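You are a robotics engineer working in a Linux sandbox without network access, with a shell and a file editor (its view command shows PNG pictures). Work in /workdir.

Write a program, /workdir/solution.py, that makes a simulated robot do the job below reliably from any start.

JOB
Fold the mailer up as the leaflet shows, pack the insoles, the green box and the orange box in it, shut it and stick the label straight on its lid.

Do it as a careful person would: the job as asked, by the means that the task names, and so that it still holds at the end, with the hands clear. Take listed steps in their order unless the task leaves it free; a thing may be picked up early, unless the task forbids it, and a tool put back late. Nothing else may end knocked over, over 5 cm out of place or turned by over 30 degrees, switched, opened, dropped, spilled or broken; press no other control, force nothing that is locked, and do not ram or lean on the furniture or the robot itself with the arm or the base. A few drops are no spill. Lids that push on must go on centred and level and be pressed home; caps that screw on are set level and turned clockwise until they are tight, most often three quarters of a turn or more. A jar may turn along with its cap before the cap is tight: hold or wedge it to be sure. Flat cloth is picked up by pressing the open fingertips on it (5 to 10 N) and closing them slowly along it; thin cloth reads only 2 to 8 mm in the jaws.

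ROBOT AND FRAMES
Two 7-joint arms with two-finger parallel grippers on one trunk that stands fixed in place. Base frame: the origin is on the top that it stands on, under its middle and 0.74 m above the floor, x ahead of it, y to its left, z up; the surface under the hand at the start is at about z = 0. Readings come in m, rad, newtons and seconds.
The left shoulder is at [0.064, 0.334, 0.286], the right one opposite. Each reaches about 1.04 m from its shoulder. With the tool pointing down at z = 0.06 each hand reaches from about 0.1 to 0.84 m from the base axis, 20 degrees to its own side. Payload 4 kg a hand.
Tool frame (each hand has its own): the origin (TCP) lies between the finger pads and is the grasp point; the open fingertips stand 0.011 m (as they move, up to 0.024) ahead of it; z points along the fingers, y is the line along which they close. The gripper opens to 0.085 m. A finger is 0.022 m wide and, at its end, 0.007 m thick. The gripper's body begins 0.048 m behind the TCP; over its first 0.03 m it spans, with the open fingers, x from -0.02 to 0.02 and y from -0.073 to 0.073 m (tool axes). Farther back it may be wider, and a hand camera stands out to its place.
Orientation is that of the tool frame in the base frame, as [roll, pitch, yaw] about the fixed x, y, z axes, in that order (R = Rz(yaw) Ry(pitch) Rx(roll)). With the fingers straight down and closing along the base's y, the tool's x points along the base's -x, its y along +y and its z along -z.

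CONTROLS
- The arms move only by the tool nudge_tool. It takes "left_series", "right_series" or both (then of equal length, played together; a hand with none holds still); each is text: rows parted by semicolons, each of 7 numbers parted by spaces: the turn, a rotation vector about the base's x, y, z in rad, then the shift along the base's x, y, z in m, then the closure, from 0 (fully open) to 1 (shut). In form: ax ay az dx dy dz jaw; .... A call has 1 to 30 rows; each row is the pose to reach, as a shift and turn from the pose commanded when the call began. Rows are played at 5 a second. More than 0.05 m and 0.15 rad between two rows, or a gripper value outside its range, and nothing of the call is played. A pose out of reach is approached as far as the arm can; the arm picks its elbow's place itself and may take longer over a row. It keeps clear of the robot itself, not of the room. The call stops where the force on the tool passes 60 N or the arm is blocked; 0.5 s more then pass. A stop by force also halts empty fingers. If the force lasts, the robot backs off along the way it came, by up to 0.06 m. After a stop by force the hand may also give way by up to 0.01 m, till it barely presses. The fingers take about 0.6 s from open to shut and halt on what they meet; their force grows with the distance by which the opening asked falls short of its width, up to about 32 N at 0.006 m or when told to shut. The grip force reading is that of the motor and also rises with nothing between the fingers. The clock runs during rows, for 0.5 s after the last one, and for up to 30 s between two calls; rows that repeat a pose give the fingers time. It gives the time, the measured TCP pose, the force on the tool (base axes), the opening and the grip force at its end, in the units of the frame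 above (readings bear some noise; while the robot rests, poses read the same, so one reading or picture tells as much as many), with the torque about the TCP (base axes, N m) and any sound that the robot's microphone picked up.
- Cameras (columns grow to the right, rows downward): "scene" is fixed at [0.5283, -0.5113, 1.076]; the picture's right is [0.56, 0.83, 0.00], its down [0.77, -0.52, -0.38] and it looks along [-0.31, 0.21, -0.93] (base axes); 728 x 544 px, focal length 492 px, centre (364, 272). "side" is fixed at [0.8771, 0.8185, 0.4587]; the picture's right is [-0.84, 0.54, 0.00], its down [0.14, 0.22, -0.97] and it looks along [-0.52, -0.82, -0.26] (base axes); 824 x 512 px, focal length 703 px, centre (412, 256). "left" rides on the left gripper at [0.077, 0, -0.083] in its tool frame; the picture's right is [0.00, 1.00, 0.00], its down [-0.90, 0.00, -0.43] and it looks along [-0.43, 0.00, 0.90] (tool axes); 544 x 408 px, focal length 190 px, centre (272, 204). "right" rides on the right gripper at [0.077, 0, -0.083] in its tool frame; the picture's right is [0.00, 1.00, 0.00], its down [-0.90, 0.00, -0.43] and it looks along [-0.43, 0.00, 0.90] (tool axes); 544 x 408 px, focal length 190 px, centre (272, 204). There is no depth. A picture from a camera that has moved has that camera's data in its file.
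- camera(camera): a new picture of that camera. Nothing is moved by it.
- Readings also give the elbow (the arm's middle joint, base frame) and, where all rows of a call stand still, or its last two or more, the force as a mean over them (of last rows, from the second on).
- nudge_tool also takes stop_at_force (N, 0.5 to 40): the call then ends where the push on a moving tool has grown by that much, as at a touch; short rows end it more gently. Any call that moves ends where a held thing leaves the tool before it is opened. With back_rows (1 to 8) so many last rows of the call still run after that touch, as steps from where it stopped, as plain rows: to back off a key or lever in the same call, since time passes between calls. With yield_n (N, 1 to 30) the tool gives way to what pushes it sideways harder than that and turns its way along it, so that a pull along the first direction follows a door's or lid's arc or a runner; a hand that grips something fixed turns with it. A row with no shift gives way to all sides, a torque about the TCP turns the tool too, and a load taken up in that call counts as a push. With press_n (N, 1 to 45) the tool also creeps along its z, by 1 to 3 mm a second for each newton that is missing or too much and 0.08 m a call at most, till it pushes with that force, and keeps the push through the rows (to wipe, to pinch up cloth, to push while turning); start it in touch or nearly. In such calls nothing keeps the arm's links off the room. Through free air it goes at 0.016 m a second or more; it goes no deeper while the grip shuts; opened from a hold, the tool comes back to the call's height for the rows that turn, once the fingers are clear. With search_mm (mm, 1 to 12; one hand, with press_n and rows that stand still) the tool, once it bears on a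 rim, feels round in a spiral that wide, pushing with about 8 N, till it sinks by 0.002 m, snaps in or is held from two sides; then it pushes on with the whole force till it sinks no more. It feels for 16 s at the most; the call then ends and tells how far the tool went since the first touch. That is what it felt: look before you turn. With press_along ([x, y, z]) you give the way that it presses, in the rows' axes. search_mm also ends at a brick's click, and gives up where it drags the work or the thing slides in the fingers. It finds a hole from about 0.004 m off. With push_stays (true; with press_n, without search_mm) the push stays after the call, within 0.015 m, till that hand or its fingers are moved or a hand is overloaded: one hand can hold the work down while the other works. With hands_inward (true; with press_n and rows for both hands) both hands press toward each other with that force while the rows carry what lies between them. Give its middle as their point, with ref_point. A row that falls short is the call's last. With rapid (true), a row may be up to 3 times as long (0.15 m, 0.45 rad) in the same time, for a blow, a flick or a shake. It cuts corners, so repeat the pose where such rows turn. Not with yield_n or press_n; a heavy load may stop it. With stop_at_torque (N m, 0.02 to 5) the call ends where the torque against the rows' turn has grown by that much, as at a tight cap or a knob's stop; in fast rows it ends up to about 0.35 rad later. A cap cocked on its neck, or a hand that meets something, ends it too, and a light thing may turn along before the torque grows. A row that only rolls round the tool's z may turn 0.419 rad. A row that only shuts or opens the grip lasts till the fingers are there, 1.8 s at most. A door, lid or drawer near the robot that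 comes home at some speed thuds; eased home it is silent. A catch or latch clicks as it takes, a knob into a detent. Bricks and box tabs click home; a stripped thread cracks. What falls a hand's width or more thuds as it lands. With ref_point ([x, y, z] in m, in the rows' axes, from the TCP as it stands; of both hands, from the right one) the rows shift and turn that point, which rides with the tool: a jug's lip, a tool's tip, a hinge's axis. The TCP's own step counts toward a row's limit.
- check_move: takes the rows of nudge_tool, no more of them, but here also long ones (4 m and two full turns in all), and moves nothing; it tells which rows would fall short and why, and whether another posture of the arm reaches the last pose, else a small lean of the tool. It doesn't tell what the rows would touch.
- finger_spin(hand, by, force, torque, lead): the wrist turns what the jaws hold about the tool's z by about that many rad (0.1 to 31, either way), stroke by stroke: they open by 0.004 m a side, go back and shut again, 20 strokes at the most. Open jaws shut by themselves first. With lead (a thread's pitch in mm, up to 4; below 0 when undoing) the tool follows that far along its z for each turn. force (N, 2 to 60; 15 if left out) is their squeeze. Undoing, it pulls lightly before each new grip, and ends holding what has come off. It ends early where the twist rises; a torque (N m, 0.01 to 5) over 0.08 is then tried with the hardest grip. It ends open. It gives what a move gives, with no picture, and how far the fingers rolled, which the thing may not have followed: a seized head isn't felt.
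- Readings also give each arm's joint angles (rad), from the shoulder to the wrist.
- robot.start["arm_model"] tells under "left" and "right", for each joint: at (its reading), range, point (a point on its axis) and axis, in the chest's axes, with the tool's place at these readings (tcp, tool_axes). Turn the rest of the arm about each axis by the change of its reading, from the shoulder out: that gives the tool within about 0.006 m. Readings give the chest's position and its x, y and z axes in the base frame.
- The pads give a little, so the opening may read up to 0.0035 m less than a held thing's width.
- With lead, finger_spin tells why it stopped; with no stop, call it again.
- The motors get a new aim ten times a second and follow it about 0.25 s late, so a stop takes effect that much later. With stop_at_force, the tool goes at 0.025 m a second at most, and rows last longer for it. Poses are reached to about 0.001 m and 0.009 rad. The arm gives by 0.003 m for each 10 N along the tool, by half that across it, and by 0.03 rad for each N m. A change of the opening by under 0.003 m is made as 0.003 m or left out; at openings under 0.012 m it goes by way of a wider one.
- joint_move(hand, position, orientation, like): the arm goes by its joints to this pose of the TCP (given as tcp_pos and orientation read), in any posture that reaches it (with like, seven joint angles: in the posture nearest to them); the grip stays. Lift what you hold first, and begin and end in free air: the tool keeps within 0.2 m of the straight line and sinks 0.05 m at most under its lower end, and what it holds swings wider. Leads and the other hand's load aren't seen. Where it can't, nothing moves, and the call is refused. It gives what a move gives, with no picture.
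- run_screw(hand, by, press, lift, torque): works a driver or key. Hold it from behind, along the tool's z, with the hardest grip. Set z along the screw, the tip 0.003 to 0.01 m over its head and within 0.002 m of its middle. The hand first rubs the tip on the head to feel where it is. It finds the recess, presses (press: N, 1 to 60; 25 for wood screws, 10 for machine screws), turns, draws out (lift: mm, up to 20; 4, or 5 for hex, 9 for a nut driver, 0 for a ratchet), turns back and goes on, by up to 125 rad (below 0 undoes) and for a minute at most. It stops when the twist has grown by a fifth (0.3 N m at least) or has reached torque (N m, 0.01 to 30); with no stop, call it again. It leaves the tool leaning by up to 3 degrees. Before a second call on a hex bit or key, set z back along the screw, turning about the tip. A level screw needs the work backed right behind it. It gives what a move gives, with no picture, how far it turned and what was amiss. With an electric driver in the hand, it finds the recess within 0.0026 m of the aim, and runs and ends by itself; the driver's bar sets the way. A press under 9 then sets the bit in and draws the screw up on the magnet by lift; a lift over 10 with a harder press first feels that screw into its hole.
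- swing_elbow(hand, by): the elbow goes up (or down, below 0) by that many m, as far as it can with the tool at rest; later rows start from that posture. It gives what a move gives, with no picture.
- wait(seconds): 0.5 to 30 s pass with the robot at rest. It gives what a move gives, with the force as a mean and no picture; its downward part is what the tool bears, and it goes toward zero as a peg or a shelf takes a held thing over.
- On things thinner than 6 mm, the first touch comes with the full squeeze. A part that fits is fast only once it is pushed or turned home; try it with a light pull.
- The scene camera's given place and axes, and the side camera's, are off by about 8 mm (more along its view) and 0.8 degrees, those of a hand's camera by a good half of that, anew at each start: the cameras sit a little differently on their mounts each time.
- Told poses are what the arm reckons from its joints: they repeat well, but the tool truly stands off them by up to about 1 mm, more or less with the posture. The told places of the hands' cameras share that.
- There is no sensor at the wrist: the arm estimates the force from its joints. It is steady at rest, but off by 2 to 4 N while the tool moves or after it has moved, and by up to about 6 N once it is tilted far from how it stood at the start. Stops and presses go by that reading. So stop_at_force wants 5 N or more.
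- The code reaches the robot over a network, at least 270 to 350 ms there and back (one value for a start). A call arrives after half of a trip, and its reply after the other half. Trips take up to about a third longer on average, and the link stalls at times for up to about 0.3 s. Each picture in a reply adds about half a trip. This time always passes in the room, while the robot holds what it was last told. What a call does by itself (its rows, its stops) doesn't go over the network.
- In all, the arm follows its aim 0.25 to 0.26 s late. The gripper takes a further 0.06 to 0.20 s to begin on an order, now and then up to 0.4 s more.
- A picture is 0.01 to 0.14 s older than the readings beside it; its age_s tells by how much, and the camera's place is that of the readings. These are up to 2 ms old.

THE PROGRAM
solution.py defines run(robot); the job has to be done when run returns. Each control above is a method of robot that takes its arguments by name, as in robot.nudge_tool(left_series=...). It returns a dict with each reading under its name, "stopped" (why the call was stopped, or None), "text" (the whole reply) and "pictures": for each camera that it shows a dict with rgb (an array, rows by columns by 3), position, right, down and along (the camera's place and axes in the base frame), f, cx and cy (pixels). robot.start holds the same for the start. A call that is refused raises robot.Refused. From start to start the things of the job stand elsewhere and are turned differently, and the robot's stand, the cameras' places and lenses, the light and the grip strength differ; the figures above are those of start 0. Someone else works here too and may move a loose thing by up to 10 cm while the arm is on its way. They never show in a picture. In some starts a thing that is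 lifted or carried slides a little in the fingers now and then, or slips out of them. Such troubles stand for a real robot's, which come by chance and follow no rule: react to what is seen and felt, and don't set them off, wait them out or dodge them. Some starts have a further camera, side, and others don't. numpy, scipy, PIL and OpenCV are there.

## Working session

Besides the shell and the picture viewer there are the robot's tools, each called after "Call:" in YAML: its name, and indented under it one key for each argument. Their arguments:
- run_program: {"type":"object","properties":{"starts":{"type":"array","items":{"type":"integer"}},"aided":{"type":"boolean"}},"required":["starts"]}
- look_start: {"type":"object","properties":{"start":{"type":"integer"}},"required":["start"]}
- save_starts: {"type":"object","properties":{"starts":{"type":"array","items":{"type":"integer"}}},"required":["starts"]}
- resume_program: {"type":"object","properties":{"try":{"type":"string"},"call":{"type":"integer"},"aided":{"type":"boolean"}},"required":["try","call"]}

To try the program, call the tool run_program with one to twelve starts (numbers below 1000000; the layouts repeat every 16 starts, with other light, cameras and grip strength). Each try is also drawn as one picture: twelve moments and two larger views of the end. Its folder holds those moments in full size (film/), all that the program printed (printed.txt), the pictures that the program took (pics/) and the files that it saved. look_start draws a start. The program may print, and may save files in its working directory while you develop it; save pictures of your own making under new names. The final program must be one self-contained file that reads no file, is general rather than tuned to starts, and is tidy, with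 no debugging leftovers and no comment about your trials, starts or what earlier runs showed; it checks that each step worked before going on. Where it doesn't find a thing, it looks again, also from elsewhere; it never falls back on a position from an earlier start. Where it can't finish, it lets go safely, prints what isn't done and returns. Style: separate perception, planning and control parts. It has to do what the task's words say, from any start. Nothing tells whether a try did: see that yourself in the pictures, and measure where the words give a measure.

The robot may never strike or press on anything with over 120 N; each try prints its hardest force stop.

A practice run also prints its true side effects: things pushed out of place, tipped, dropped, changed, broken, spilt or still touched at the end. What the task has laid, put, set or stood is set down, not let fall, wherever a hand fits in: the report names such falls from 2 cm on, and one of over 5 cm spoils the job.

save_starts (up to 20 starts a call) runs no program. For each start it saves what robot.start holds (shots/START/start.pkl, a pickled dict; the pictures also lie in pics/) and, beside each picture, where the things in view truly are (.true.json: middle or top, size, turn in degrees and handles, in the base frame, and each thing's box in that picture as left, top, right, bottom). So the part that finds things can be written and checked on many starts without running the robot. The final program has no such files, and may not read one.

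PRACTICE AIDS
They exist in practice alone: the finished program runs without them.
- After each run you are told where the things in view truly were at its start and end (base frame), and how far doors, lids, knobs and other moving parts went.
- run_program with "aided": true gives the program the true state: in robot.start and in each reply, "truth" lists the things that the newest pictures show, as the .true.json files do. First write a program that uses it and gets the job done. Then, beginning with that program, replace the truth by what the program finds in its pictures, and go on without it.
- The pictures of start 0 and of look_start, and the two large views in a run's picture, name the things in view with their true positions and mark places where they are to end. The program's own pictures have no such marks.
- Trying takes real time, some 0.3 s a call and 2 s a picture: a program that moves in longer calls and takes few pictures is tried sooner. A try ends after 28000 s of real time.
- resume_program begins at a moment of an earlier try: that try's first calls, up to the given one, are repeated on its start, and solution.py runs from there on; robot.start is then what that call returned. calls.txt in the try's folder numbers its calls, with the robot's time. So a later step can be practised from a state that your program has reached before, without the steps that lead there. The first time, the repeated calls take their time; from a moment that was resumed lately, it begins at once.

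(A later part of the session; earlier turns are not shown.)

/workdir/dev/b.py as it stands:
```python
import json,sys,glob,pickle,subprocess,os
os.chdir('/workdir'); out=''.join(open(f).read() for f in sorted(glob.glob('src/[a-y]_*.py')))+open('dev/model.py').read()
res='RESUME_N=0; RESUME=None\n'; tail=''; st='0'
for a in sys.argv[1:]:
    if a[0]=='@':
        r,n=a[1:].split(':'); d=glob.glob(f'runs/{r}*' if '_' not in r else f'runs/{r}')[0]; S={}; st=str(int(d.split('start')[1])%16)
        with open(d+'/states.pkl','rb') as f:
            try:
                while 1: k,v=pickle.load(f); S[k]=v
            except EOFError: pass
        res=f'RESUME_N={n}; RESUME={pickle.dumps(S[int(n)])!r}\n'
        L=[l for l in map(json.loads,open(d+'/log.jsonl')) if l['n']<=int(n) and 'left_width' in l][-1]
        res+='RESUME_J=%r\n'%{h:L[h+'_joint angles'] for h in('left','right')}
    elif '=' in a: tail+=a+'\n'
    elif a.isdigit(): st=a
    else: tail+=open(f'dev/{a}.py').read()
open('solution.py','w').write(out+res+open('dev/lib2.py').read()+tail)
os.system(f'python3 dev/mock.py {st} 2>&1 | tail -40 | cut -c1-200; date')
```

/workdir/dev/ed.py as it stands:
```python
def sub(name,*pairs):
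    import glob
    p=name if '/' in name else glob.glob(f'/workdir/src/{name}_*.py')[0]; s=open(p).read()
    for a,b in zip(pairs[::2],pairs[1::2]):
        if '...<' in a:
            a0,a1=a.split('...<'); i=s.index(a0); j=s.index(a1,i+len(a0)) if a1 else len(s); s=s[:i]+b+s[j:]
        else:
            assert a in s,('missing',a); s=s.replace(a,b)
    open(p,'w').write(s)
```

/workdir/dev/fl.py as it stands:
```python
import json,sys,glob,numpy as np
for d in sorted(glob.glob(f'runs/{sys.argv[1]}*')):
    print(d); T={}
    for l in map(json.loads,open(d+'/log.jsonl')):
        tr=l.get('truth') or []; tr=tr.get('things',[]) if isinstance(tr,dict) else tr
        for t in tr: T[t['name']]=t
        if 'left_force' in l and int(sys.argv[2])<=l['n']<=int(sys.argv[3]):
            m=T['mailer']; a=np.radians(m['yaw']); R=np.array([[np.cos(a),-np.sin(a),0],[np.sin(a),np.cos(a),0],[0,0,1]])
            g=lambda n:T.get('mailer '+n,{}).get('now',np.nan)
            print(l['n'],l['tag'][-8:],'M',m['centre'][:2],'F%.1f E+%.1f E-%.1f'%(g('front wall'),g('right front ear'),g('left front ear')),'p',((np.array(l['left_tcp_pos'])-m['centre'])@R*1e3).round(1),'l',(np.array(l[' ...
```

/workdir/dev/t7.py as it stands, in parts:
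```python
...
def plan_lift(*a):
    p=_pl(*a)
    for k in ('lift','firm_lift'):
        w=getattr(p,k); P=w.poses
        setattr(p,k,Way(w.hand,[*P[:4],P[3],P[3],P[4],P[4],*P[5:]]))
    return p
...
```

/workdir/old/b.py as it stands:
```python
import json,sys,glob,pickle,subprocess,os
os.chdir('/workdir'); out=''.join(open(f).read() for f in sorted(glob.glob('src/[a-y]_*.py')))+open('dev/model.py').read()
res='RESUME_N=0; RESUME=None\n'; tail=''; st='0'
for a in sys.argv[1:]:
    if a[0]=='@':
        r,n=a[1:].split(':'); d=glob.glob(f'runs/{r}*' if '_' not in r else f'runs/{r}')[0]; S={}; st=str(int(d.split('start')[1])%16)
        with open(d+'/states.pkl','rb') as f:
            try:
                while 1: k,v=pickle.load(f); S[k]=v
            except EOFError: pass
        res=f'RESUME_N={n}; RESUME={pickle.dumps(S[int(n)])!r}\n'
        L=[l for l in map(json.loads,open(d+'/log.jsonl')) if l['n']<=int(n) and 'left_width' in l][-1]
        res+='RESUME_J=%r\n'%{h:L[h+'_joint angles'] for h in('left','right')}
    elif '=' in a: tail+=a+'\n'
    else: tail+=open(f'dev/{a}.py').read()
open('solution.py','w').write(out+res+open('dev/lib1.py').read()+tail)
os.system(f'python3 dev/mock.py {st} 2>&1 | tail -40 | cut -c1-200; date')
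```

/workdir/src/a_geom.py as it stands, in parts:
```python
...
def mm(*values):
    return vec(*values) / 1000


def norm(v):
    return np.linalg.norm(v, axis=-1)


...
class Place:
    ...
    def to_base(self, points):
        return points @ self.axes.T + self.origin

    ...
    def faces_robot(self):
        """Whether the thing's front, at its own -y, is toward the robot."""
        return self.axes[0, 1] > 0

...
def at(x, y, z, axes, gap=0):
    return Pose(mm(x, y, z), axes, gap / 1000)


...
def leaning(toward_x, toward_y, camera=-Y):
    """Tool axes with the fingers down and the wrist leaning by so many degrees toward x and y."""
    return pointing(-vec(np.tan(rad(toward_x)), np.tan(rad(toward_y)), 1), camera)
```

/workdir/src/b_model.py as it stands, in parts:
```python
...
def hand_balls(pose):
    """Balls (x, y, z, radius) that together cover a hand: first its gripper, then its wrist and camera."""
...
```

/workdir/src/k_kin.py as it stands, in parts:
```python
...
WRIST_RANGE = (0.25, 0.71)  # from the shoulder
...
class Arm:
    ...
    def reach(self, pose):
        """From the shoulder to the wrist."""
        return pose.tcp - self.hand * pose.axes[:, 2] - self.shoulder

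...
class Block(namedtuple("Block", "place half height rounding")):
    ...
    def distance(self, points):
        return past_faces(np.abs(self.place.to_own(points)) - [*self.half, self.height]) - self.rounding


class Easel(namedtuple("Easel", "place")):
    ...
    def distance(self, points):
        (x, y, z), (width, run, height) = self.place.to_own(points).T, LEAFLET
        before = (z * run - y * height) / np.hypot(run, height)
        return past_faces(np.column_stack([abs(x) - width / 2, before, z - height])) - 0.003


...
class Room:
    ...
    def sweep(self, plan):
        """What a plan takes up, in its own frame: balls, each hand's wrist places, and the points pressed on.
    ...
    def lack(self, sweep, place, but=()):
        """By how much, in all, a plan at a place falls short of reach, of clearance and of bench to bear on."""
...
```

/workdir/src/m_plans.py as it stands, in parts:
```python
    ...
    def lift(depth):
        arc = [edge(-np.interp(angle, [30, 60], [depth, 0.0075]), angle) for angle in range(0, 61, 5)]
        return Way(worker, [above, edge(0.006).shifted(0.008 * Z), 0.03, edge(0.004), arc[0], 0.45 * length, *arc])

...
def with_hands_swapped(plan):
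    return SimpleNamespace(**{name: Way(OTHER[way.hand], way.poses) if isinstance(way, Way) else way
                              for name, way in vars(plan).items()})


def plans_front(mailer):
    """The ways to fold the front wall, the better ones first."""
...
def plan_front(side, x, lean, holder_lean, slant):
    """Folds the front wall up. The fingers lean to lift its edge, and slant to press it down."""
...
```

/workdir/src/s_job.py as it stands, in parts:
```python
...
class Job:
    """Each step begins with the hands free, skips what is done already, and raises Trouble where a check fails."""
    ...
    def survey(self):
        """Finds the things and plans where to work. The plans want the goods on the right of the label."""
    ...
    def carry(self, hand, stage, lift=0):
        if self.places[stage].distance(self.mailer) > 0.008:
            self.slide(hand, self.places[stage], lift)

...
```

```bash
cd /workdir; python3 dev/fl.py 098 19 40 | cut -c1-200
```

```text
runs/098_start340008
19 er_comes M [0.103, 0.165] F0.0 E+-0.0 E--0.0 p [  21.6 -130.1   52.4] l [ 2.  1. -0.] r [-0. -2.  1.] 
22 old:hold M [0.103, 0.165] F0.0 E+0.0 E--0.0 p [  21.5 -130.1   52.4] l [1. 2. 0.] r [ 0. -2. 21.] 
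23 old:hold M [0.103, 0.165] F0.0 E+0.0 E--0.0 p [  21.5 -130.1   52.4] l [1. 2. 0.] r [ 2. -1. 32.] 
25 dge:lift M [0.104, 0.165] F7.2 E+-0.6 E-0.0 p [ 21.4 -90.5  67.5] l [ 0.  3. -0.] r [ 2. -0. 32.] 
26 ge:leave M [0.104, 0.165] F7.2 E+-0.6 E-0.0 p [  21.5 -106.2   94.3] l [ 0.  1. -1.] r [ 2. -0. 32.] 
27 old:hold M [0.102, 0.165] F7.2 E+-0.6 E-0.0 p [  22.  -103.9   93.9] l [ 0.  1. -1.] r [ 0. -3. -0.] 
28 er_comes M [0.102, 0.165] F7.2 E+-0.6 E-0.0 p [  22.1 -130.6   52.3] l [ 1.  1. -1.] r [-1. -2. -0.] [ 2.01  0.44 -0.02  2.45  0.3   0.35  0.55]
31 old:hold M [0.102, 0.165] F7.2 E+-0.6 E-0.0 p [  22.1 -130.6   52.4] l [ 1.  1. -1.] r [ 1. -1. 20.] 
32 old:hold M [0.102, 0.165] F7.2 E+-0.6 E-0.0 p [  22.2 -130.6   52.4] l [ 1.  1. -1.] r [ 3. -0. 31.] [ 2.01  0.44 -0.02  2.45  0.3   0.35  0.55]
34 irm_lift M [0.104, 0.165] F61.2 E+-0.6 E--0.0 p [ 20.2 -92.8  66.7] l [ 3. -2.  0.] r [ 2.  1. 30.] 
35 ge:leave M [0.104, 0.165] F27.8 E+-0.6 E--0.0 p [  18.9 -106.3   93.8] l [ 2.  2. -0.] r [ 2.  1. 30.] 
36 old:hold M [0.102, 0.165] F27.8 E+-0.6 E--0.0 p [  19.5 -104.4   93.6] l [ 2.  2. -0.] r [ 1. -2. -0.] [ 1.85  0.28 -0.11  2.45  0.27  0.5   0.66]
```

```bash
cd /workdir && sed -n '/^class Room/,/    def route/p' src/*.py | head -110; sed -n 1,93p dev/mock.py | grep -n "JOINT\|CLOSE\|NEAR" | cut -c1-220
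```

```text
class Room:
    """Rates plans by the arms' reach and by how clear the hands and the card keep of what stands about."""

    MARGIN = 0.012
    ARM_TO_TRUNK = 0.07

    def __init__(self, arms):
        self.arms = arms
        trunk = Place(0, 0, 0)
        self.robot = [Block(Place(*arm.shoulder[:2], 0), (0, 0), arm.shoulder[2], 0.046) for arm in arms.values()]
        self.robot += [Block(trunk, (0, 0), 1, 0.02), Block(trunk, (0.03, 0), 0.07, 0.04)]
        self.things = {}
        self.bench_front = np.inf

    def sweep(self, plan):
        """What a plan takes up, in its own frame: balls, each hand's wrist places, and the points pressed on.
        Card that only slides flat on the bench passes under the robot's feet."""
        poses = {hand: [pose for way in vars(plan).values() if isinstance(way, Way) and way.hand == hand
                        for pose in way.poses if isinstance(pose, Pose)] for hand in HANDS}
        balls = [hand_balls(pose) for hand in HANDS for pose in poses[hand]]
        count, radius = (16, 0.002) if hasattr(plan, "slides") else (4, getattr(plan, "leeway", 0) - self.MARGIN / 2)
        for folds in getattr(plan, "shapes", []):
            for corners in panel_corners(folds).values():
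                rim = np.linspace(corners, np.roll(corners, 1, axis=0), count, endpoint=False).reshape(-1, 3)
                balls.append(np.column_stack([rim, np.full(len(rim), radius)]))
        balls = np.vstack(balls)
        balls = balls[np.unique(np.round(balls / 0.006), axis=0, return_index=True)[1]]
        wrists = {arm: np.reshape([arm.reach(pose) + arm.shoulder for pose in poses[hand]], (-1, 3))
                  for hand, arm in self.arms.items()}
        bearing = np.array([mm(0, -15, 0), *getattr(plan, "bearing", [])])
        raised = balls[:, 2] > (CARD if hasattr(plan, "slides") else -np.inf)
        return balls, raised, wrists, bearing, hasattr(plan, "swivel")

    def lack(self, sweep, place, but=()):
        """By how much, in all, a plan at a place falls short of reach, of clearance and of bench to bear on."""
        balls, raised, wrists, bearing, swivelled = sweep
        centres, radii = place.to_base(balls[:, :3]), balls[:, 3]
        spare = [block.distance(centres[raised]) - radii[raised] for block in self.robot]
        spare += [block.distance(centres) - radii for name, block in self.things.items() if name not in but]
        for arm, points in wrists.items():
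            reach = place.to_base(points) - arm.shoulder
            spare += [norm(reach) - WRIST_RANGE[0] + self.MARGIN / 2, WRIST_RANGE[1] - norm(reach)]
            if not swivelled:
                share = np.clip(-(reach[:, :2] @ arm.shoulder[:2]) / norm(reach[:, :2]) ** 2, 0, 1)
                spare.append(norm(arm.shoulder[:2] + share[:, None] * reach[:, :2]) - self.ARM_TO_TRUNK)
        spare.append(self.bench_front + self.MARGIN / 2 - place.to_base(bearing)[:, 0])
        return norm([self.MARGIN - values.min(initial=self.MARGIN) for values in spare])

    def fits(self, plans, place):
        return all(self.lack(self.sweep(plan), place) < self.MARGIN for plan in plans)

    def best_plan(self, plans, place, but=()):
        """The first of some plans that fits at a place, else the one that fits best."""
        return min(plans, key=lambda plan: self.lack(self.sweep(plan), place, but))

    def best_place(self, plans, handy, widely=False):
        """Where the mailer should lie for some plans: as near to a handy place as there is room."""
        sweeps = [self.sweep(plan) for plan in plans]

        def cost(place):
            return 1000 * sum(self.lack(sweep, place) ** 2 for sweep in sweeps) + place.distance(handy)

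        best = [handy]
        for step, count in ((0.03, 6 if widely else 3), (0.012, 2), (0.004, 2)):
            moves = step * np.array(list(itertools.product(range(-count, count + 1), repeat=3))) * [1, 1, 4]
            best = sorted((place.moved(*move) for place in best for move in moves), key=cost)[:5 if widely else 1]
        return best[0]

    def route(self, plan, start, goal):
62:                if m.min()<0.02: print('JOINT',h,s.who(),'j',m.argmin()+1,m.min().round(2),'j6',abs(JJ[:,5]).min().round(2),file=sys.stderr)
68:        if d<0.012 or z<-0.002: print('CLOSE',s.who(),d.round(3),z.round(3),file=sys.stderr)
74:                    if dd<.008 and h+'_series' in k: print('NEAR',nm,h,s.who(),dd.round(3),'row',D.min(1).argmin(),len(c),'pt',D.min(0).argmin(),D.shape[1],file=sys.stderr)
```

```bash
cd /workdir && cat > dev/t8.py <<'E'
def probe(self):
    self.survey(); M=self.mailer; R=self.room
    if M.faces_robot():
        for lean in (0,2,3,4,5,7):
            print(lean,[(sl,x,sd,round(1e3*R.lack(R.sweep(with_hands_swapped(plan_front(sd,x,lean,0,sl))),M),1)) for sl in (35,42) for x in (22,45,60) for sd in (-1,1)])
        for lean in (0,2,4,7):
            for x in (22,33,45):
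                p=with_hands_swapped(plan_front(1,x,lean,0,42))
                B=np.vstack([hand_balls(q) for q in p.lift.poses if isinstance(q,Pose)])
                print(lean,x,[round(1e3*(b.distance(M.to_base(B[:,:3]))-B[:,3]).min(),1) for b in R.robot])
    else:
        P=plans_front(M); L=[R.lack(R.sweep(p),M) for p in P]; k=int(np.argmin(L))
        print('LEAN',list(itertools.product((0, 4, 7), (0, 8, 16), (22, 45), (-1, 1)))[k],np.reshape(L,(3,-1)).min(1).round(4))
Job.probe=probe
E
sed -i 's/cut -c1-200/cut -c1-330/' dev/b.py; python3 dev/b.py real t8 8 'DO="j.probe()"' FROM=5 TO=0 | sed 's/np.float64//g' | head -20; for k in 0 1 2 3 4 5 6 7 9 10 11 12 13 14 15; do (echo $k $(python3 dev/mock.py $k 2>&1 | grep LEAN)) & done; wait
```

```text
0 [(35, 22, -1, (235.6)), (35, 22, 1, (30.3)), (35, 45, -1, (216.5)), (35, 45, 1, (33.2)), (35, 60, -1, (205.7)), (35, 60, 1, (50.7)), (42, 22, -1, (235.3)), (42, 22, 1, (30.3)), (42, 45, -1, (216.5)), (42, 45, 1, (33.2)), (42, 60
2 [(35, 22, -1, (234.7)), (35, 22, 1, (24.9)), (35, 45, -1, (215.8)), (35, 45, 1, (33.0)), (35, 60, -1, (205.3)), (35, 60, 1, (52.1)), (42, 22, -1, (234.4)), (42, 22, 1, (24.9)), (42, 45, -1, (215.8)), (42, 45, 1, (33.0)), (42, 60
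3 [(35, 22, -1, (235.9)), (35, 22, 1, (22.1)), (35, 45, -1, (216.5)), (35, 45, 1, (33.2)), (35, 60, -1, (205.8)), (35, 60, 1, (52.6)), (42, 22, -1, (235.5)), (42, 22, 1, (22.1)), (42, 45, -1, (216.5)), (42, 45, 1, (33.2)), (42, 60
4 [(35, 22, -1, (235.9)), (35, 22, 1, (19.4)), (35, 45, -1, (216.6)), (35, 45, 1, (33.7)), (35, 60, -1, (205.8)), (35, 60, 1, (53.1)), (42, 22, -1, (235.6)), (42, 22, 1, (19.4)), (42, 45, -1, (216.6)), (42, 45, 1, (33.7)), (42, 60
5 [(35, 22, -1, (235.9)), (35, 22, 1, (16.9)), (35, 45, -1, (216.6)), (35, 45, 1, (34.1)), (35, 60, -1, (205.8)), (35, 60, 1, (53.6)), (42, 22, -1, (235.6)), (42, 22, 1, (16.9)), (42, 45, -1, (216.6)), (42, 45, 1, (34.1)), (42, 60
7 [(35, 22, -1, (235.7)), (35, 22, 1, (16.1)), (35, 45, -1, (216.4)), (35, 45, 1, (34.9)), (35, 60, -1, (205.7)), (35, 60, 1, (54.4)), (42, 22, -1, (235.4)), (42, 22, 1, (12.8)), (42, 45, -1, (216.4)), (42, 45, 1, (34.9)), (42, 60
0 22 [(330.1), (99.5), (21.2), (4.2)]
0 33 [(319.1), (109.1), (10.5), (-6.0)]
0 45 [(307.2), (119.6), (-1.0), (-17.0)]
2 22 [(329.8), (101.1), (20.6), (3.5)]
2 33 [(318.8), (110.6), (9.8), (-6.7)]
2 45 [(306.9), (121.1), (-1.9), (-17.7)]
4 22 [(329.5), (102.7), (20.1), (2.8)]
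4 33 [(318.5), (112.1), (9.2), (-7.4)]
4 45 [(306.6), (122.5), (-2.6), (-18.3)]
7 22 [(329.1), (105.2), (19.7), (1.7)]
7 33 [(318.1), (114.4), (8.7), (-8.5)]
7 45 [(306.2), (124.7), (-3.2), (-19.4)]
dict_values(['291,-169,90', '277,-180,86', '291,-310,127', '291,-310,127', '255,-120,103', '255,-120,103', '280,-183,88', '255,-160,108', '249,-150,106', '234,-257,88', '223,-154,113', '387,-174,-80'])
[16] t20 M(103,165,-75) 
2 LEAN (0, 0, 22, -1) [0. 0. 0.]
14 LEAN (0, 0, 22, -1) [0. 0. 0.]
9 LEAN (0, 0, 22, 1) [0. 0. 0.]
15 LEAN (0, 0, 22, -1) [0. 0. 0.]
5 LEAN (0, 0, 22, -1) [0. 0. 0.]
12 LEAN (0, 0, 22, -1) [0. 0. 0.]
11 LEAN (0, 0, 22, 1) [0. 0. 0.]
7 LEAN (0, 0, 22, -1) [0. 0. 0.]
0 LEAN (0, 0, 22, -1) [0. 0. 0.]
4 LEAN (0, 0, 22, -1) [0. 0. 0.]
10 LEAN (0, 0, 22, -1) [0. 0. 0.]
1 LEAN (0, 8, 22, -1) [0. 0. 0.]
6 LEAN (0, 0, 22, -1) [0. 0. 0.]
13 LEAN (0, 0, 22, -1) [0. 0. 0.]
3 LEAN (0, 0, 22, -1) [0. 0. 0.]
```

```bash
cd /workdir && sed -n '/^def leaning/,/^def /p' src/*.py | head -12; sed -n '/^def hand_balls/,/^def /p' src/*.py | head -24; grep -n "WRIST_RANGE =\|^PAD" src/*.py; cat > dev/t8.py <<'E'
def probe(self):
    self.survey(); M=self.mailer; R=self.room
    for lean in (0,2,3,4,7):
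        for sw in (0,2,3,4,6):
            if not 6<=lean+sw<=9: continue
            row=[]
            for x in (14,18,22):
                p=plan_front(1,x,lean,0,42)
                q=plan_lift(1, mm(-x, -49, 0), -Y, 0.060, leaning(-sw, -lean), at(-20, 28, 3, leaning(-35, 0)))
                vars(p).update(vars(q)); p=with_hands_swapped(p)
                P=[q for q in p.lift.poses+p.worker_comes.poses if isinstance(q,Pose)]
                B=np.vstack([hand_balls(q) for q in P]); arm=R.arms[p.lift.hand]
                row.append('x%d lack%.1f pole%.0f foot%.1f reach%.0f'%(x,1e3*R.lack(R.sweep(p),M),*[1e3*(b.distance(M.to_base(B[:,:3]))-B[:,3]).min() for b in R.robot[2:]],1e3*(min(norm(arm.reach(q)) for q in M.carry(P))-WRIST_RANGE[0])))
            print(lean,sw,row)
Job.probe=probe
E
python3 dev/b.py real t8 8 'DO="j.probe()"' FROM=5 TO=0 | head -20
```

```text
def leaning(toward_x, toward_y, camera=-Y):
    """Tool axes with the fingers down and the wrist leaning by so many degrees toward x and y."""
    return pointing(-vec(np.tan(rad(toward_x)), np.tan(rad(toward_y)), 1), camera)


# ======================================================================================================
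# Models of the things
# ======================================================================================================

FULL_GAP = 0.085
PAD = mm(11, 7.5)  # half the width of a fingertip, and its thickness
CARD = 0.003
def hand_balls(pose):
    """Balls (x, y, z, radius) that together cover a hand: first its gripper, then its wrist and camera."""
    half = 1000 * pose.gap / 2
    balls = [(0, side * y, -back, radius) for side in (1, -1)
             for y, back, radius in ((half + 2, 10, 12), (half + 8, 30, 15), (half + 12, 52, 23), (45, 88, 26))]
    balls += [(0, 0, -back, 46) for back in (110, 150, 200, 250, 300, 335)]
    balls += [(-30, 0, -130, 28), (75, 0, -128, 30), (55, 0, -185, 45)]
    balls = np.array(balls) / 1000
    return np.column_stack([balls[:, :3] @ pose.axes.T + pose.tip, balls[:, 3]])


def feet_balls(shoulders):
src/b_model.py:8:PAD = mm(11, 7.5)  # half the width of a fingertip, and its thickness
src/k_kin.py:10:WRIST_RANGE = (0.25, 0.71)  # from the shoulder
0 6 ['x14 lack11.5 pole19 foot2.4 reach1', 'x18 lack13.7 pole15 foot-1.4 reach5', 'x22 lack17.9 pole11 foot-5.2 reach8']
2 4 ['x14 lack12.9 pole23 foot4.7 reach-3', 'x18 lack13.2 pole19 foot1.0 reach0', 'x22 lack15.3 pole15 foot-2.8 reach4']
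2 6 ['x14 lack10.4 pole18 foot1.7 reach7', 'x18 lack14.3 pole14 foot-2.1 reach10', 'x22 lack19.1 pole10 foot-5.9 reach14']
3 3 ['x14 lack13.9 pole24 foot5.9 reach-5', 'x18 lack13.5 pole20 foot2.2 reach-1', 'x22 lack14.8 pole16 foot-1.6 reach2']
3 4 ['x14 lack10.9 pole22 foot4.4 reach0', 'x18 lack12.2 pole18 foot0.6 reach3', 'x22 lack15.2 pole14 foot-3.2 reach7']
3 6 ['x14 lack10.7 pole18 foot1.3 reach10', 'x18 lack14.7 pole14 foot-2.5 reach13', 'x22 lack19.4 pole10 foot-6.3 reach16']
4 2 ['x14 lack15.0 pole25 foot7.1 reach-7', 'x18 lack13.9 pole21 foot3.4 reach-3', 'x22 lack14.6 pole17 foot-0.4 reach-0']
4 3 ['x14 lack11.5 pole24 foot5.6 reach-2', 'x18 lack11.9 pole20 foot1.8 reach1', 'x22 lack14.3 pole16 foot-1.9 reach5']
4 4 ['x14 lack9.3 pole22 foot4.0 reach3', 'x18 lack11.8 pole18 foot0.2 reach6', 'x22 lack15.5 pole14 foot-3.5 reach9']
7 0 ['x14 lack14.0 pole28 foot9.2 reach-8', 'x18 lack12.5 pole24 foot5.4 reach-5', 'x22 lack12.8 pole20 foot1.7 reach-2']
7 2 ['x14 lack7.6 pole25 foot6.0 reach1', 'x18 lack9.9 pole21 foot2.3 reach4', 'x22 lack13.5 pole17 foot-1.5 reach8']
dict_values(['291,-169,90', '277,-180,86', '291,-310,127', '291,-310,127', '255,-120,103', '255,-120,103', '280,-183,88', '255,-160,108', '249,-150,106', '234,-257,88', '223,-154,113', '387,-174,-80'])
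[16] t20 M(103,165,-75) 
mock ok, t 20
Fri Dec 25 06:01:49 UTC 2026
```

```bash
cd /workdir && PYTHONPATH=dev python3 - <<'E'
from ed import sub
sub('m','''        return [with_hands_swapped(plan_front(side, x, lean, 0, slant))
                for lean, slant, x, side in itertools.product((0, 4, 7), (35, 42), (22, 45), (-1, 1))]
''','''        return [with_hands_swapped(plan_front(side, x, lean, 0, slant, cant))
                for cant, lean, slant, x, side in itertools.product((0, 4), (0, 3), (35, 42), (22, 45), (-1, 1))]
''')
sub('m','''def plan_front(side, x, lean, holder_lean, slant):
    """Folds the front wall up. The fingers lean to lift its edge, and slant to press it down."""
    plan = plan_lift(side, mm(-side * x, -49, 0), -Y, 0.060, leaning(0, -lean),
''','''def plan_front(side, x, lean, holder_lean, slant, cant=0):
    """Folds the front wall up. The fingers lean back and cant sideways to lift its edge, and slant to press it down."""
    plan = plan_lift(side, mm(-side * (x - 2 * cant), -49, 0), -Y, 0.060, leaning(-side * cant, -lean),
''')
E
awk 'length>120' src/m_plans.py; python3 dev/b.py real 8 TO=0 | cut -c1-120; cp -r src /tmp/srcnew; cat > dev/t7.py <<'E'
E
python3 dev/b.py real @094_start340008:18 TO=0 | cut -c1-120
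```

```text
CLOSE lift_edge:lift 0.01 0.011
0:31 dict_values(['291,-169,90', '277,-180,86', '291,-310,127', '291,-310,127', '255,-120,103', '255,-120,103', '280,-18
[31] t55 M(103,165,-75) 
mock ok, t 55
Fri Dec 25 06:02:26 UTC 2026
JOINT left lift_edge:lift j 4 0.02 j6 0.17
CLOSE lift_edge:lift 0.01 0.011
0:33 dict_values(['245,-177,78', '277,-180,86', '291,-310,127', '291,-310,127', '255,-120,103', '255,-120,102', '279,-18
[33] t30 M(103,165,-75) 
mock ok, t 30
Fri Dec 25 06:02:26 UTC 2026
```

Call:
resume_program:
  try: "094_start340008"
  call: 18
  aided: true

```text
start 340008: the program ran to its end; ended at 125 s after 16 calls; force stops 0; side effects: none; picture: runs/099_start340008/film.png
truly, at the start (base frame, m): mailer middle [0.103, 0.165, 0.002], turned -75.0 degrees; insoles middle [0.259, 0.51, 0.017], turned -102.0 degrees; mailer inside top [0.107, 0.166, 0.003], turned -75.0 degrees; green box middle [0.18, 0.527, 0.017], turned -102.0 degrees; orange box middle [0.097, 0.544, 0.017], turned -102.0 degrees; label middle [0.152, -0.126, 0.075], turned -65.0 degrees; mailer leaflet middle [0.481, 0.157, 0.133], turned -100.0 degrees; mailer right lid wing middle [0.282, 0.106, 0.002], turned to 0.0 degrees (shut 90.0, open 0.0); label feeder middle [0.197, -0.105, 0.038], turned -65.0 degrees; mailer right back ear middle [0.207, 0.078, 0.002], turned to 0.0 degrees (shut 90.0, open 0.0); mailer tuck flap middle [0.327, 0.226, 0.002], turned to -0.0 degrees (shut 90.0, open 0.0); mailer right inner wall middle [0.153, -0.019, 0.002], turned to -0.0 degrees (shut 90.0, open 0.0); mailer lid middle [0.255, 0.206, 0.002], turned to -0.0 degrees (shut 90.0, open 0.0); mailer right wall top middle [0.144, 0.013, 0.002], turned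 to -0.0 degrees (shut 90.0, open 0.0); mailer right outer wall middle [0.135, 0.045, 0.002], turned to -0.0 degrees (shut 90.0, open 0.0); work t-shirt middle [0.352, 0.832, 0.048], its own corners (two of the hem, then the upper outer ends) [[0.361, 0.738, 0.008], [0.333, 0.842, 0.006], [0.481, 0.751, 0.016], [0.293, 0.763, 0.005]], the middle of its top edge [0.385, 0.942, 0.008], 12% lying open
truly, at the end (base frame, m): mailer middle [0.103, 0.165, 0.002], turned -75.0 degrees; insoles middle [0.259, 0.51, 0.017], turned -102.0 degrees; mailer inside top [0.106, 0.166, 0.003], turned -75.0 degrees; green box middle [0.18, 0.527, 0.017], turned -102.0 degrees; orange box middle [0.097, 0.544, 0.017], turned -102.0 degrees; label middle [0.152, -0.126, 0.075], turned -65.0 degrees; mailer front wall middle [0.054, 0.152, 0.032], turned to 86.8 degrees (shut 90.0, open 0.0); mailer back wall middle [0.179, 0.185, 0.002], turned to 0.0 degrees (shut 90.0, open 0.0); mailer left front ear middle [0.019, 0.257, 0.03], turned to -15.3 degrees (shut 90.0, open 0.0); mailer right front ear middle [0.077, 0.043, 0.03], turned to -14.2 degrees (shut 90.0, open 0.0); mailer right outer wall middle [0.135, 0.045, 0.002], turned to 0.1 degrees (shut 90.0, open 0.0); mailer right back ear middle [0.207, 0.078, 0.002], turned to 0.1 degrees (shut 90.0, open 0.0); mailer right wall top middle [0.144, 0.012, 0.002], turned to -0.0 degrees (shut 90.0, open 0.0); mailer lid middle [0.255, 0.206, 0.002], turned to -0.0 degrees (shut 90.0, open 0.0); mailer right lid wing middle [0.281, 0.105, 0.002], turned to 0.1 degrees (shut 90.0, open 0.0); mailer left back ear middle [0.149, 0.292, 0.002], turned to 0.0 degrees (shut 90.0, open 0.0)
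truly, parts that move: mailer right lid wing turns from 90 (shut) to 0 (open) degrees: 0 at the start, 0 to 0.1 on the way, 0.1 at the end; mailer right back ear turns from 90 (shut) to 0 (open) degrees: 0 at the start, 0 to 0.1 on the way, 0.1 at the end; mailer tuck flap turns from 90 (shut) to 0 (open) degrees: -0 at the start, -0 to -0 on the way, -0 at the end; mailer right inner wall turns from 90 (shut) to 0 (open) degrees: -0 at the start, -0 to -0 on the way, -0 at the end; mailer lid turns from 90 (shut) to 0 (open) degrees: -0 at the start, -0 to -0 on the way, -0 at the end; mailer right wall top turns from 90 (shut) to 0 (open) degrees: -0 at the start, -0 to -0 on the way, -0 at the end; mailer right outer wall turns from 90 (shut) to 0 (open) degrees: -0 at the start, -0 to 0.1 on the way, 0.1 at the end; mailer front wall turns from 90 (shut) to 0 (open) degrees: 0 at the start, 0 to 148.4 on the way, 86.8 at the end
0:34 dict_values(['245,-177,78', '277,-180,86', '291,-310,127', '291,-310,127', '255,-120,103', '255,-120,102', '279,-183,88', '255,-160,109', '252,-158,107', '242,-254,90', '219,-156,113', '386,-174,-80'])
[34] t124 M(103,165,-75) F87 Ef+-14 Ef--15
minsup 0.54 maxerr [0.9 0.5 0.1]
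```

```bash
cd /workdir; python3 dev/fl.py 099 19 45 | cut -c1-200
```

```text
runs/099_start340008
19 er_comes M [0.103, 0.165] F0.0 E+-0.0 E--0.0 p [  14.8 -128.2  291.6] l [ 1.  2. -1.] r [ 0. -2.  0.] 
20 er_comes M [0.103, 0.165] F0.0 E+-0.0 E--0.0 p [  15.  -128.7   52.3] l [-1.  3. -0.] r [ 1. -2.  1.] [ 1.89  0.44 -0.03  2.46  0.05  0.34  0.91]
23 old:hold M [0.103, 0.165] F0.0 E+0.0 E--0.0 p [  15.1 -128.7   52.5] l [-1.  3. -0.] r [-0. -1. 19.] 
24 old:hold M [0.103, 0.165] F0.0 E+0.0 E--0.0 p [  15.1 -128.7   52.6] l [-1.  3. -0.] r [ 0. -1. 33.] [ 1.89  0.44 -0.04  2.46  0.05  0.34  0.91]
26 dge:lift M [0.104, 0.165] F55.5 E+0.1 E-0.0 p [ 16.5 -94.7  72.4] l [ -3. -14.  15.] r [ 1.  0. 32.] 
27 ge:leave M [0.104, 0.165] F24.3 E+0.1 E-0.0 p [  15.4 -103.9   94. ] l [ 2.  2. -1.] r [ 1.  0. 33.] 
28 ase:bend M [0.104, 0.165] F144.6 E+-18.8 E--26.0 p [-27.  -35.4  40.4] l [ 6. -4. 28.] r [ 1.  0. 32.] [2.62 0.8  0.28 2.44 0.39 0.59 0.09]
29 crease M [0.104, 0.165] F148.4 E+-33.4 E--33.5 p [-27.  -34.6  38.9] l [ 5. -2. 24.] r [ 1.  0. 32.] 
30 se:relax M [0.104, 0.165] F86.9 E+-14.2 E--15.3 p [ -61.8 -147.1  116. ] l [3. 2. 0.] r [ 1.  0. 33.] 
31 old:hold M [0.103, 0.165] F86.8 E+-14.2 E--15.3 p [ -61.3 -146.   115.9] l [3. 2. 0.] r [-0. -3. -0.] 
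32 rise M [0.103, 0.165] F86.8 E+-14.2 E--15.3 p [ -61.3 -146.   115.9] l [3. 2. 0.] r [ 1. -2. -0.] [2.74 0.59 0.14 2.13 0.2  1.12 0.11]
```

```bash
cd /workdir && python3 dev/b.py real 8 | tail -2 && cat src/[a-y]_*.py > solution.py && awk 'length>120' solution.py | wc -l && python3 -c "import solution; print('ok')" && diff solution.py good_096.py; grep -nE "open\(|truth|pickle|\.save\(|imwrite" solution.py
```

```text
mock ok, t 673
0
ok
1147,1148c1147,1148
<         return [with_hands_swapped(plan_front(side, x, lean, 0, slant, cant))
<                 for cant, lean, slant, x, side in itertools.product((0, 4), (0, 3), (35, 42), (22, 45), (-1, 1))]
---
>         return [with_hands_swapped(plan_front(side, x, lean, 0, slant))
>                 for lean, slant, x, side in itertools.product((0, 4, 7), (35, 42), (22, 45), (-1, 1))]
1153,1155c1153,1155
< def plan_front(side, x, lean, holder_lean, slant, cant=0):
<     """Folds the front wall up. The fingers lean back and cant sideways to lift its edge, and slant to press it down."""
<     plan = plan_lift(side, mm(-side * (x - 2 * cant), -49, 0), -Y, 0.060, leaning(-side * cant, -lean),
---
> def plan_front(side, x, lean, holder_lean, slant):
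>     """Folds the front wall up. The fingers lean to lift its edge, and slant to press it down."""
>     plan = plan_lift(side, mm(-side * x, -49, 0), -Y, 0.060, leaning(0, -lean),
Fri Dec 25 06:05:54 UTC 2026
```

Call:
run_program:
  starts: [590008,670008,680008,690000,970003,980005,990009,451612,461615,471606,481610,491613]

```text
start 590008: the program ran to its end; ended at 1028 s after 366 calls; force stops 1, the hardest at 60 N; side effects: none; picture: runs/100_start590008/film.png
truly, at the start (base frame, m): mailer middle [0.103, 0.165, 0.002], turned -75.0 degrees; insoles middle [0.259, 0.51, 0.017], turned -102.0 degrees; mailer inside top [0.107, 0.166, 0.003], turned -75.0 degrees; green box middle [0.18, 0.527, 0.017], turned -102.0 degrees; orange box middle [0.097, 0.544, 0.017], turned -102.0 degrees; label middle [0.152, -0.126, 0.075], turned -65.0 degrees; mailer leaflet middle [0.481, 0.157, 0.133], turned -100.0 degrees; mailer right lid wing middle [0.282, 0.106, 0.002], turned to 0.0 degrees (shut 90.0, open 0.0); mailer right back ear middle [0.207, 0.078, 0.002], turned to 0.0 degrees (shut 90.0, open 0.0); mailer tuck flap middle [0.327, 0.226, 0.002], turned to -0.0 degrees (shut 90.0, open 0.0); label feeder middle [0.197, -0.105, 0.038], turned -65.0 degrees; mailer lid middle [0.255, 0.206, 0.002], turned to -0.0 degrees (shut 90.0, open 0.0); mailer right inner wall middle [0.153, -0.019, 0.002], turned to -0.0 degrees (shut 90.0, open 0.0); mailer right wall top middle [0.144, 0.013, 0.002], turned to -0.0 degrees (shut 90.0, open 0.0); mailer back wall middle [0.18, 0.186, 0.002], turned to -0.0 degrees (shut 90.0, open 0.0); mailer right outer wall middle [0.135, 0.045, 0.002], turned to -0.0 degrees (shut 90.0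, open 0.0)
truly, at the end (base frame, m): mailer middle [0.22, 0.15, 0.002], turned 68.0 degrees; insoles middle [0.218, 0.148, 0.011], turned -108.0 degrees; mailer inside top [0.216, 0.152, 0.003], turned 68.0 degrees; green box middle [0.22, 0.148, 0.027], turned 67.0 degrees; orange box middle [0.219, 0.15, 0.043], turned 68.0 degrees; label middle [0.22, 0.151, 0.062], turned 68.0 degrees; mailer right wall top middle [0.254, 0.234, 0.062], turned to 92.6 degrees (shut 90.0, open 0.0); mailer right outer wall middle [0.255, 0.237, 0.032], turned to 89.6 degrees (shut 90.0, open 0.0); mailer right lid wing middle [0.249, 0.226, 0.038], turned to 91.0 degrees (shut 90.0, open 0.0); mailer left front ear middle [0.212, 0.056, 0.031], turned to 89.4 degrees (shut 90.0, open 0.0); mailer left wall top middle [0.186, 0.067, 0.063], turned to 90.8 degrees (shut 90.0, open 0.0); mailer right inner wall middle [0.252, 0.23, 0.033], turned to 86.7 degrees (shut 90.0, open 0.0); mailer right back ear middle [0.229, 0.244, 0.03], turned to 90.0 degrees (shut 90.0, open 0.0); mailer left lid wing middle [0.188, 0.075, 0.038], turned to 91.0 degrees (shut 90.0, open 0.0); mailer left outer wall middle [0.185, 0.063, 0.032], turned to 89.5 degrees (shut 90.0, open 0.0); mailer left inner wall middle [0.187, 0.07, 0.033], turned to 88.6 degrees (shut 90.0, open 0.0)
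truly, parts that move: mailer right lid wing turns from 90 (shut) to 0 (open) degrees: 0 at the start, -23.2 to 158.6 on the way, 91 at the end; mailer right back ear turns from 90 (shut) to 0 (open) degrees: 0 at the start, -34.4 to 160.3 on the way, 90 at the end; mailer tuck flap turns from 90 (shut) to 0 (open) degrees: -0 at the start, -0 to 137.3 on the way, 88.1 at the end; mailer lid turns from 90 (shut) to 0 (open) degrees: -0 at the start, -49.3 to 91.5 on the way, 91.5 at the end; mailer right inner wall turns from 90 (shut) to 0 (open) degrees: -0 at the start, -0.2 to 111.4 on the way, 86.7 at the end; mailer right wall top turns from 90 (shut) to 0 (open) degrees: -0 at the start, -1 to 98.2 on the way, 92.6 at the end; mailer back wall turns from 90 (shut) to 0 (open) degrees: -0 at the start, -0 to 150.1 on the way, 91.2 at the end; mailer right outer wall turns from 90 (shut) to 0 (open) degrees: -0 at the start, -0.1 to 90.5 on the way, 89.6 at the end
While trying to fold the front wall up: stopped in row 9 (right hand): the force on the tool passed its limit at 60 N (the readings are from after the stop); the commanded pose is now the measured one
All steps are done.

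start 670008: the program ran to its end; ended at 998 s after 349 calls; force stops 0; side effects: none; picture: runs/100_start670008/film.png
truly, at the start (base frame, m): mailer middle [0.103, 0.165, 0.002], turned -75.0 degrees; insoles middle [0.259, 0.509, 0.017], turned -102.0 degrees; mailer inside top [0.107, 0.166, 0.003], turned -75.0 degrees; green box middle [0.18, 0.526, 0.017], turned -102.0 degrees; orange box middle [0.097, 0.544, 0.017], turned -102.0 degrees; label middle [0.152, -0.126, 0.075], turned -65.0 degrees; mailer leaflet middle [0.482, 0.157, 0.133], turned -100.0 degrees; mailer right lid wing middle [0.282, 0.105, 0.002], turned to 0.0 degrees (shut 90.0, open 0.0); label feeder middle [0.197, -0.105, 0.038], turned -65.0 degrees; mailer right back ear middle [0.207, 0.078, 0.002], turned to 0.0 degrees (shut 90.0, open 0.0); mailer tuck flap middle [0.327, 0.225, 0.002], turned to -0.0 degrees (shut 90.0, open 0.0); mailer right inner wall middle [0.153, -0.019, 0.002], turned to -0.0 degrees (shut 90.0, open 0.0); mailer lid middle [0.255, 0.206, 0.002], turned to -0.0 degrees (shut 90.0, open 0.0); mailer right wall top middle [0.144, 0.013, 0.002], turned to -0.0 degrees (shut 90.0, open 0.0); mailer right outer wall middle [0.135, 0.045, 0.002], turned to -0.0 degrees (shut 90.0, open 0.0); mailer back wall middle [0.18, 0.186, 0.002], turned to -0.0 degrees (shut 90.0, open 0.0)
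truly, at the end (base frame, m): mailer middle [0.215, 0.148, 0.002], turned 68.0 degrees; insoles middle [0.214, 0.146, 0.011], turned -107.0 degrees; orange box middle [0.212, 0.149, 0.043], turned 68.0 degrees; label middle [0.218, 0.146, 0.062], turned 69.0 degrees; mailer right wall top middle [0.249, 0.232, 0.062], turned to 91.5 degrees (shut 90.0, open 0.0); mailer right outer wall middle [0.25, 0.235, 0.032], turned to 89.6 degrees (shut 90.0, open 0.0); mailer left front ear middle [0.208, 0.054, 0.031], turned to 89.4 degrees (shut 90.0, open 0.0); mailer left wall top middle [0.182, 0.064, 0.063], turned to 90.2 degrees (shut 90.0, open 0.0); mailer right lid wing middle [0.244, 0.225, 0.038], turned to 90.4 degrees (shut 90.0, open 0.0); mailer right inner wall middle [0.247, 0.228, 0.033], turned to 87.8 degrees (shut 90.0, open 0.0); mailer right back ear middle [0.224, 0.242, 0.03], turned to 89.4 degrees (shut 90.0, open 0.0); mailer left lid wing middle [0.184, 0.073, 0.038], turned to 91.8 degrees (shut 90.0, open 0.0); mailer left outer wall middle [0.181, 0.061, 0.032], turned to 89.5 degrees (shut 90.0, open 0.0); mailer left inner wall middle [0.183, 0.068, 0.033], turned to 89.2 degrees (shut 90.0, open 0.0); mailer front wall middle [0.261, 0.13, 0.032], turned to 89.2 degrees (shut 90.0, open 0.0); mailer tuck flap middle [0.258, 0.131, 0.031], turned to 88.2 degrees (shut 90.0, open 0.0)
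truly, parts that move: mailer right lid wing turns from 90 (shut) to 0 (open) degrees: 0 at the start, -22.5 to 157.6 on the way, 90.4 at the end; mailer right back ear turns from 90 (shut) to 0 (open) degrees: 0 at the start, -34 to 162.9 on the way, 89.4 at the end; mailer tuck flap turns from 90 (shut) to 0 (open) degrees: -0 at the start, -0 to 136.8 on the way, 88.2 at the end; mailer right inner wall turns from 90 (shut) to 0 (open) degrees: -0 at the start, -0 to 118.8 on the way, 87.8 at the end; mailer lid turns from 90 (shut) to 0 (open) degrees: -0 at the start, -48.8 to 91.5 on the way, 91.4 at the end; mailer right wall top turns from 90 (shut) to 0 (open) degrees: -0 at the start, -1 to 98.3 on the way, 91.5 at the end; mailer right outer wall turns from 90 (shut) to 0 (open) degrees: -0 at the start, -0.1 to 90.5 on the way, 89.6 at the end; mailer back wall turns from 90 (shut) to 0 (open) degrees: -0 at the start, -0 to 150 on the way, 91.2 at the end
All steps are done.

start 680008: the program ran to its end; ended at 1083 s after 351 calls; force stops 0; side effects: none; picture: runs/100_start680008/film.png
truly, at the start (base frame, m): mailer middle [0.103, 0.165, 0.002], turned -75.0 degrees; insoles middle [0.259, 0.509, 0.017], turned -102.0 degrees; mailer inside top [0.107, 0.166, 0.003], turned -75.0 degrees; green box middle [0.18, 0.526, 0.017], turned -102.0 degrees; orange box middle [0.097, 0.544, 0.017], turned -102.0 degrees; label middle [0.152, -0.126, 0.075], turned -65.0 degrees; mailer leaflet middle [0.482, 0.157, 0.133], turned -100.0 degrees; mailer right lid wing middle [0.282, 0.105, 0.002], turned to 0.0 degrees (shut 90.0, open 0.0); label feeder middle [0.197, -0.105, 0.038], turned -65.0 degrees; work t-shirt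 middle [0.353, 0.832, 0.048], its own corners (two of the hem, then the upper outer ends) [[0.361, 0.738, 0.008], [0.334, 0.842, 0.006], [0.482, 0.751, 0.016], [0.293, 0.763, 0.005]], the middle of its top edge [0.385, 0.942, 0.008], 12% lying open; mailer right back ear middle [0.207, 0.078, 0.002], turned to 0.0 degrees (shut 90.0, open 0.0); mailer tuck flap middle [0.327, 0.225, 0.002], turned to -0.0 degrees (shut 90.0, open 0.0); mailer lid middle [0.255, 0.206, 0.002], turned to -0.0 degrees (shut 90.0, open 0.0); mailer right inner wall middle [0.153, -0.019, 0.002], turned to -0.0 degrees (shut 90.0, open 0.0); laundry tub middle [0.375, 0.84, 0.043], turned 0.0 degrees; mailer right wall top middle [0.144, 0.013, 0.002], turned to -0.0 degrees (shut 90.0, open 0.0)
truly, at the end (base frame, m): mailer middle [0.224, 0.153, 0.002], turned 70.0 degrees; insoles middle [0.222, 0.15, 0.011], turned -105.0 degrees; mailer inside top [0.22, 0.154, 0.003], turned 70.0 degrees; orange box middle [0.221, 0.152, 0.043], turned 70.0 degrees; label middle [0.224, 0.152, 0.062], turned 70.0 degrees; mailer right wall top middle [0.256, 0.237, 0.062], turned to 92.0 degrees (shut 90.0, open 0.0); mailer right outer wall middle [0.257, 0.24, 0.032], turned to 89.6 degrees (shut 90.0, open 0.0); mailer right lid wing middle [0.251, 0.23, 0.038], turned to 90.6 degrees (shut 90.0, open 0.0); mailer left front ear middle [0.219, 0.058, 0.031], turned to 89.4 degrees (shut 90.0, open 0.0); mailer left wall top middle [0.193, 0.068, 0.063], turned to 89.3 degrees (shut 90.0, open 0.0); mailer right inner wall middle [0.254, 0.234, 0.033], turned to 87.3 degrees (shut 90.0, open 0.0); mailer right back ear middle [0.23, 0.247, 0.03], turned to 89.4 degrees (shut 90.0, open 0.0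); mailer left lid wing middle [0.195, 0.078, 0.039], turned to 94.9 degrees (shut 90.0, open 0.0); mailer left outer wall middle [0.191, 0.065, 0.032], turned to 89.5 degrees (shut 90.0, open 0.0); mailer left inner wall middle [0.194, 0.072, 0.033], turned to 90.0 degrees (shut 90.0, open 0.0); mailer front wall middle [0.27, 0.135, 0.032], turned to 89.2 degrees (shut 90.0, open 0.0)
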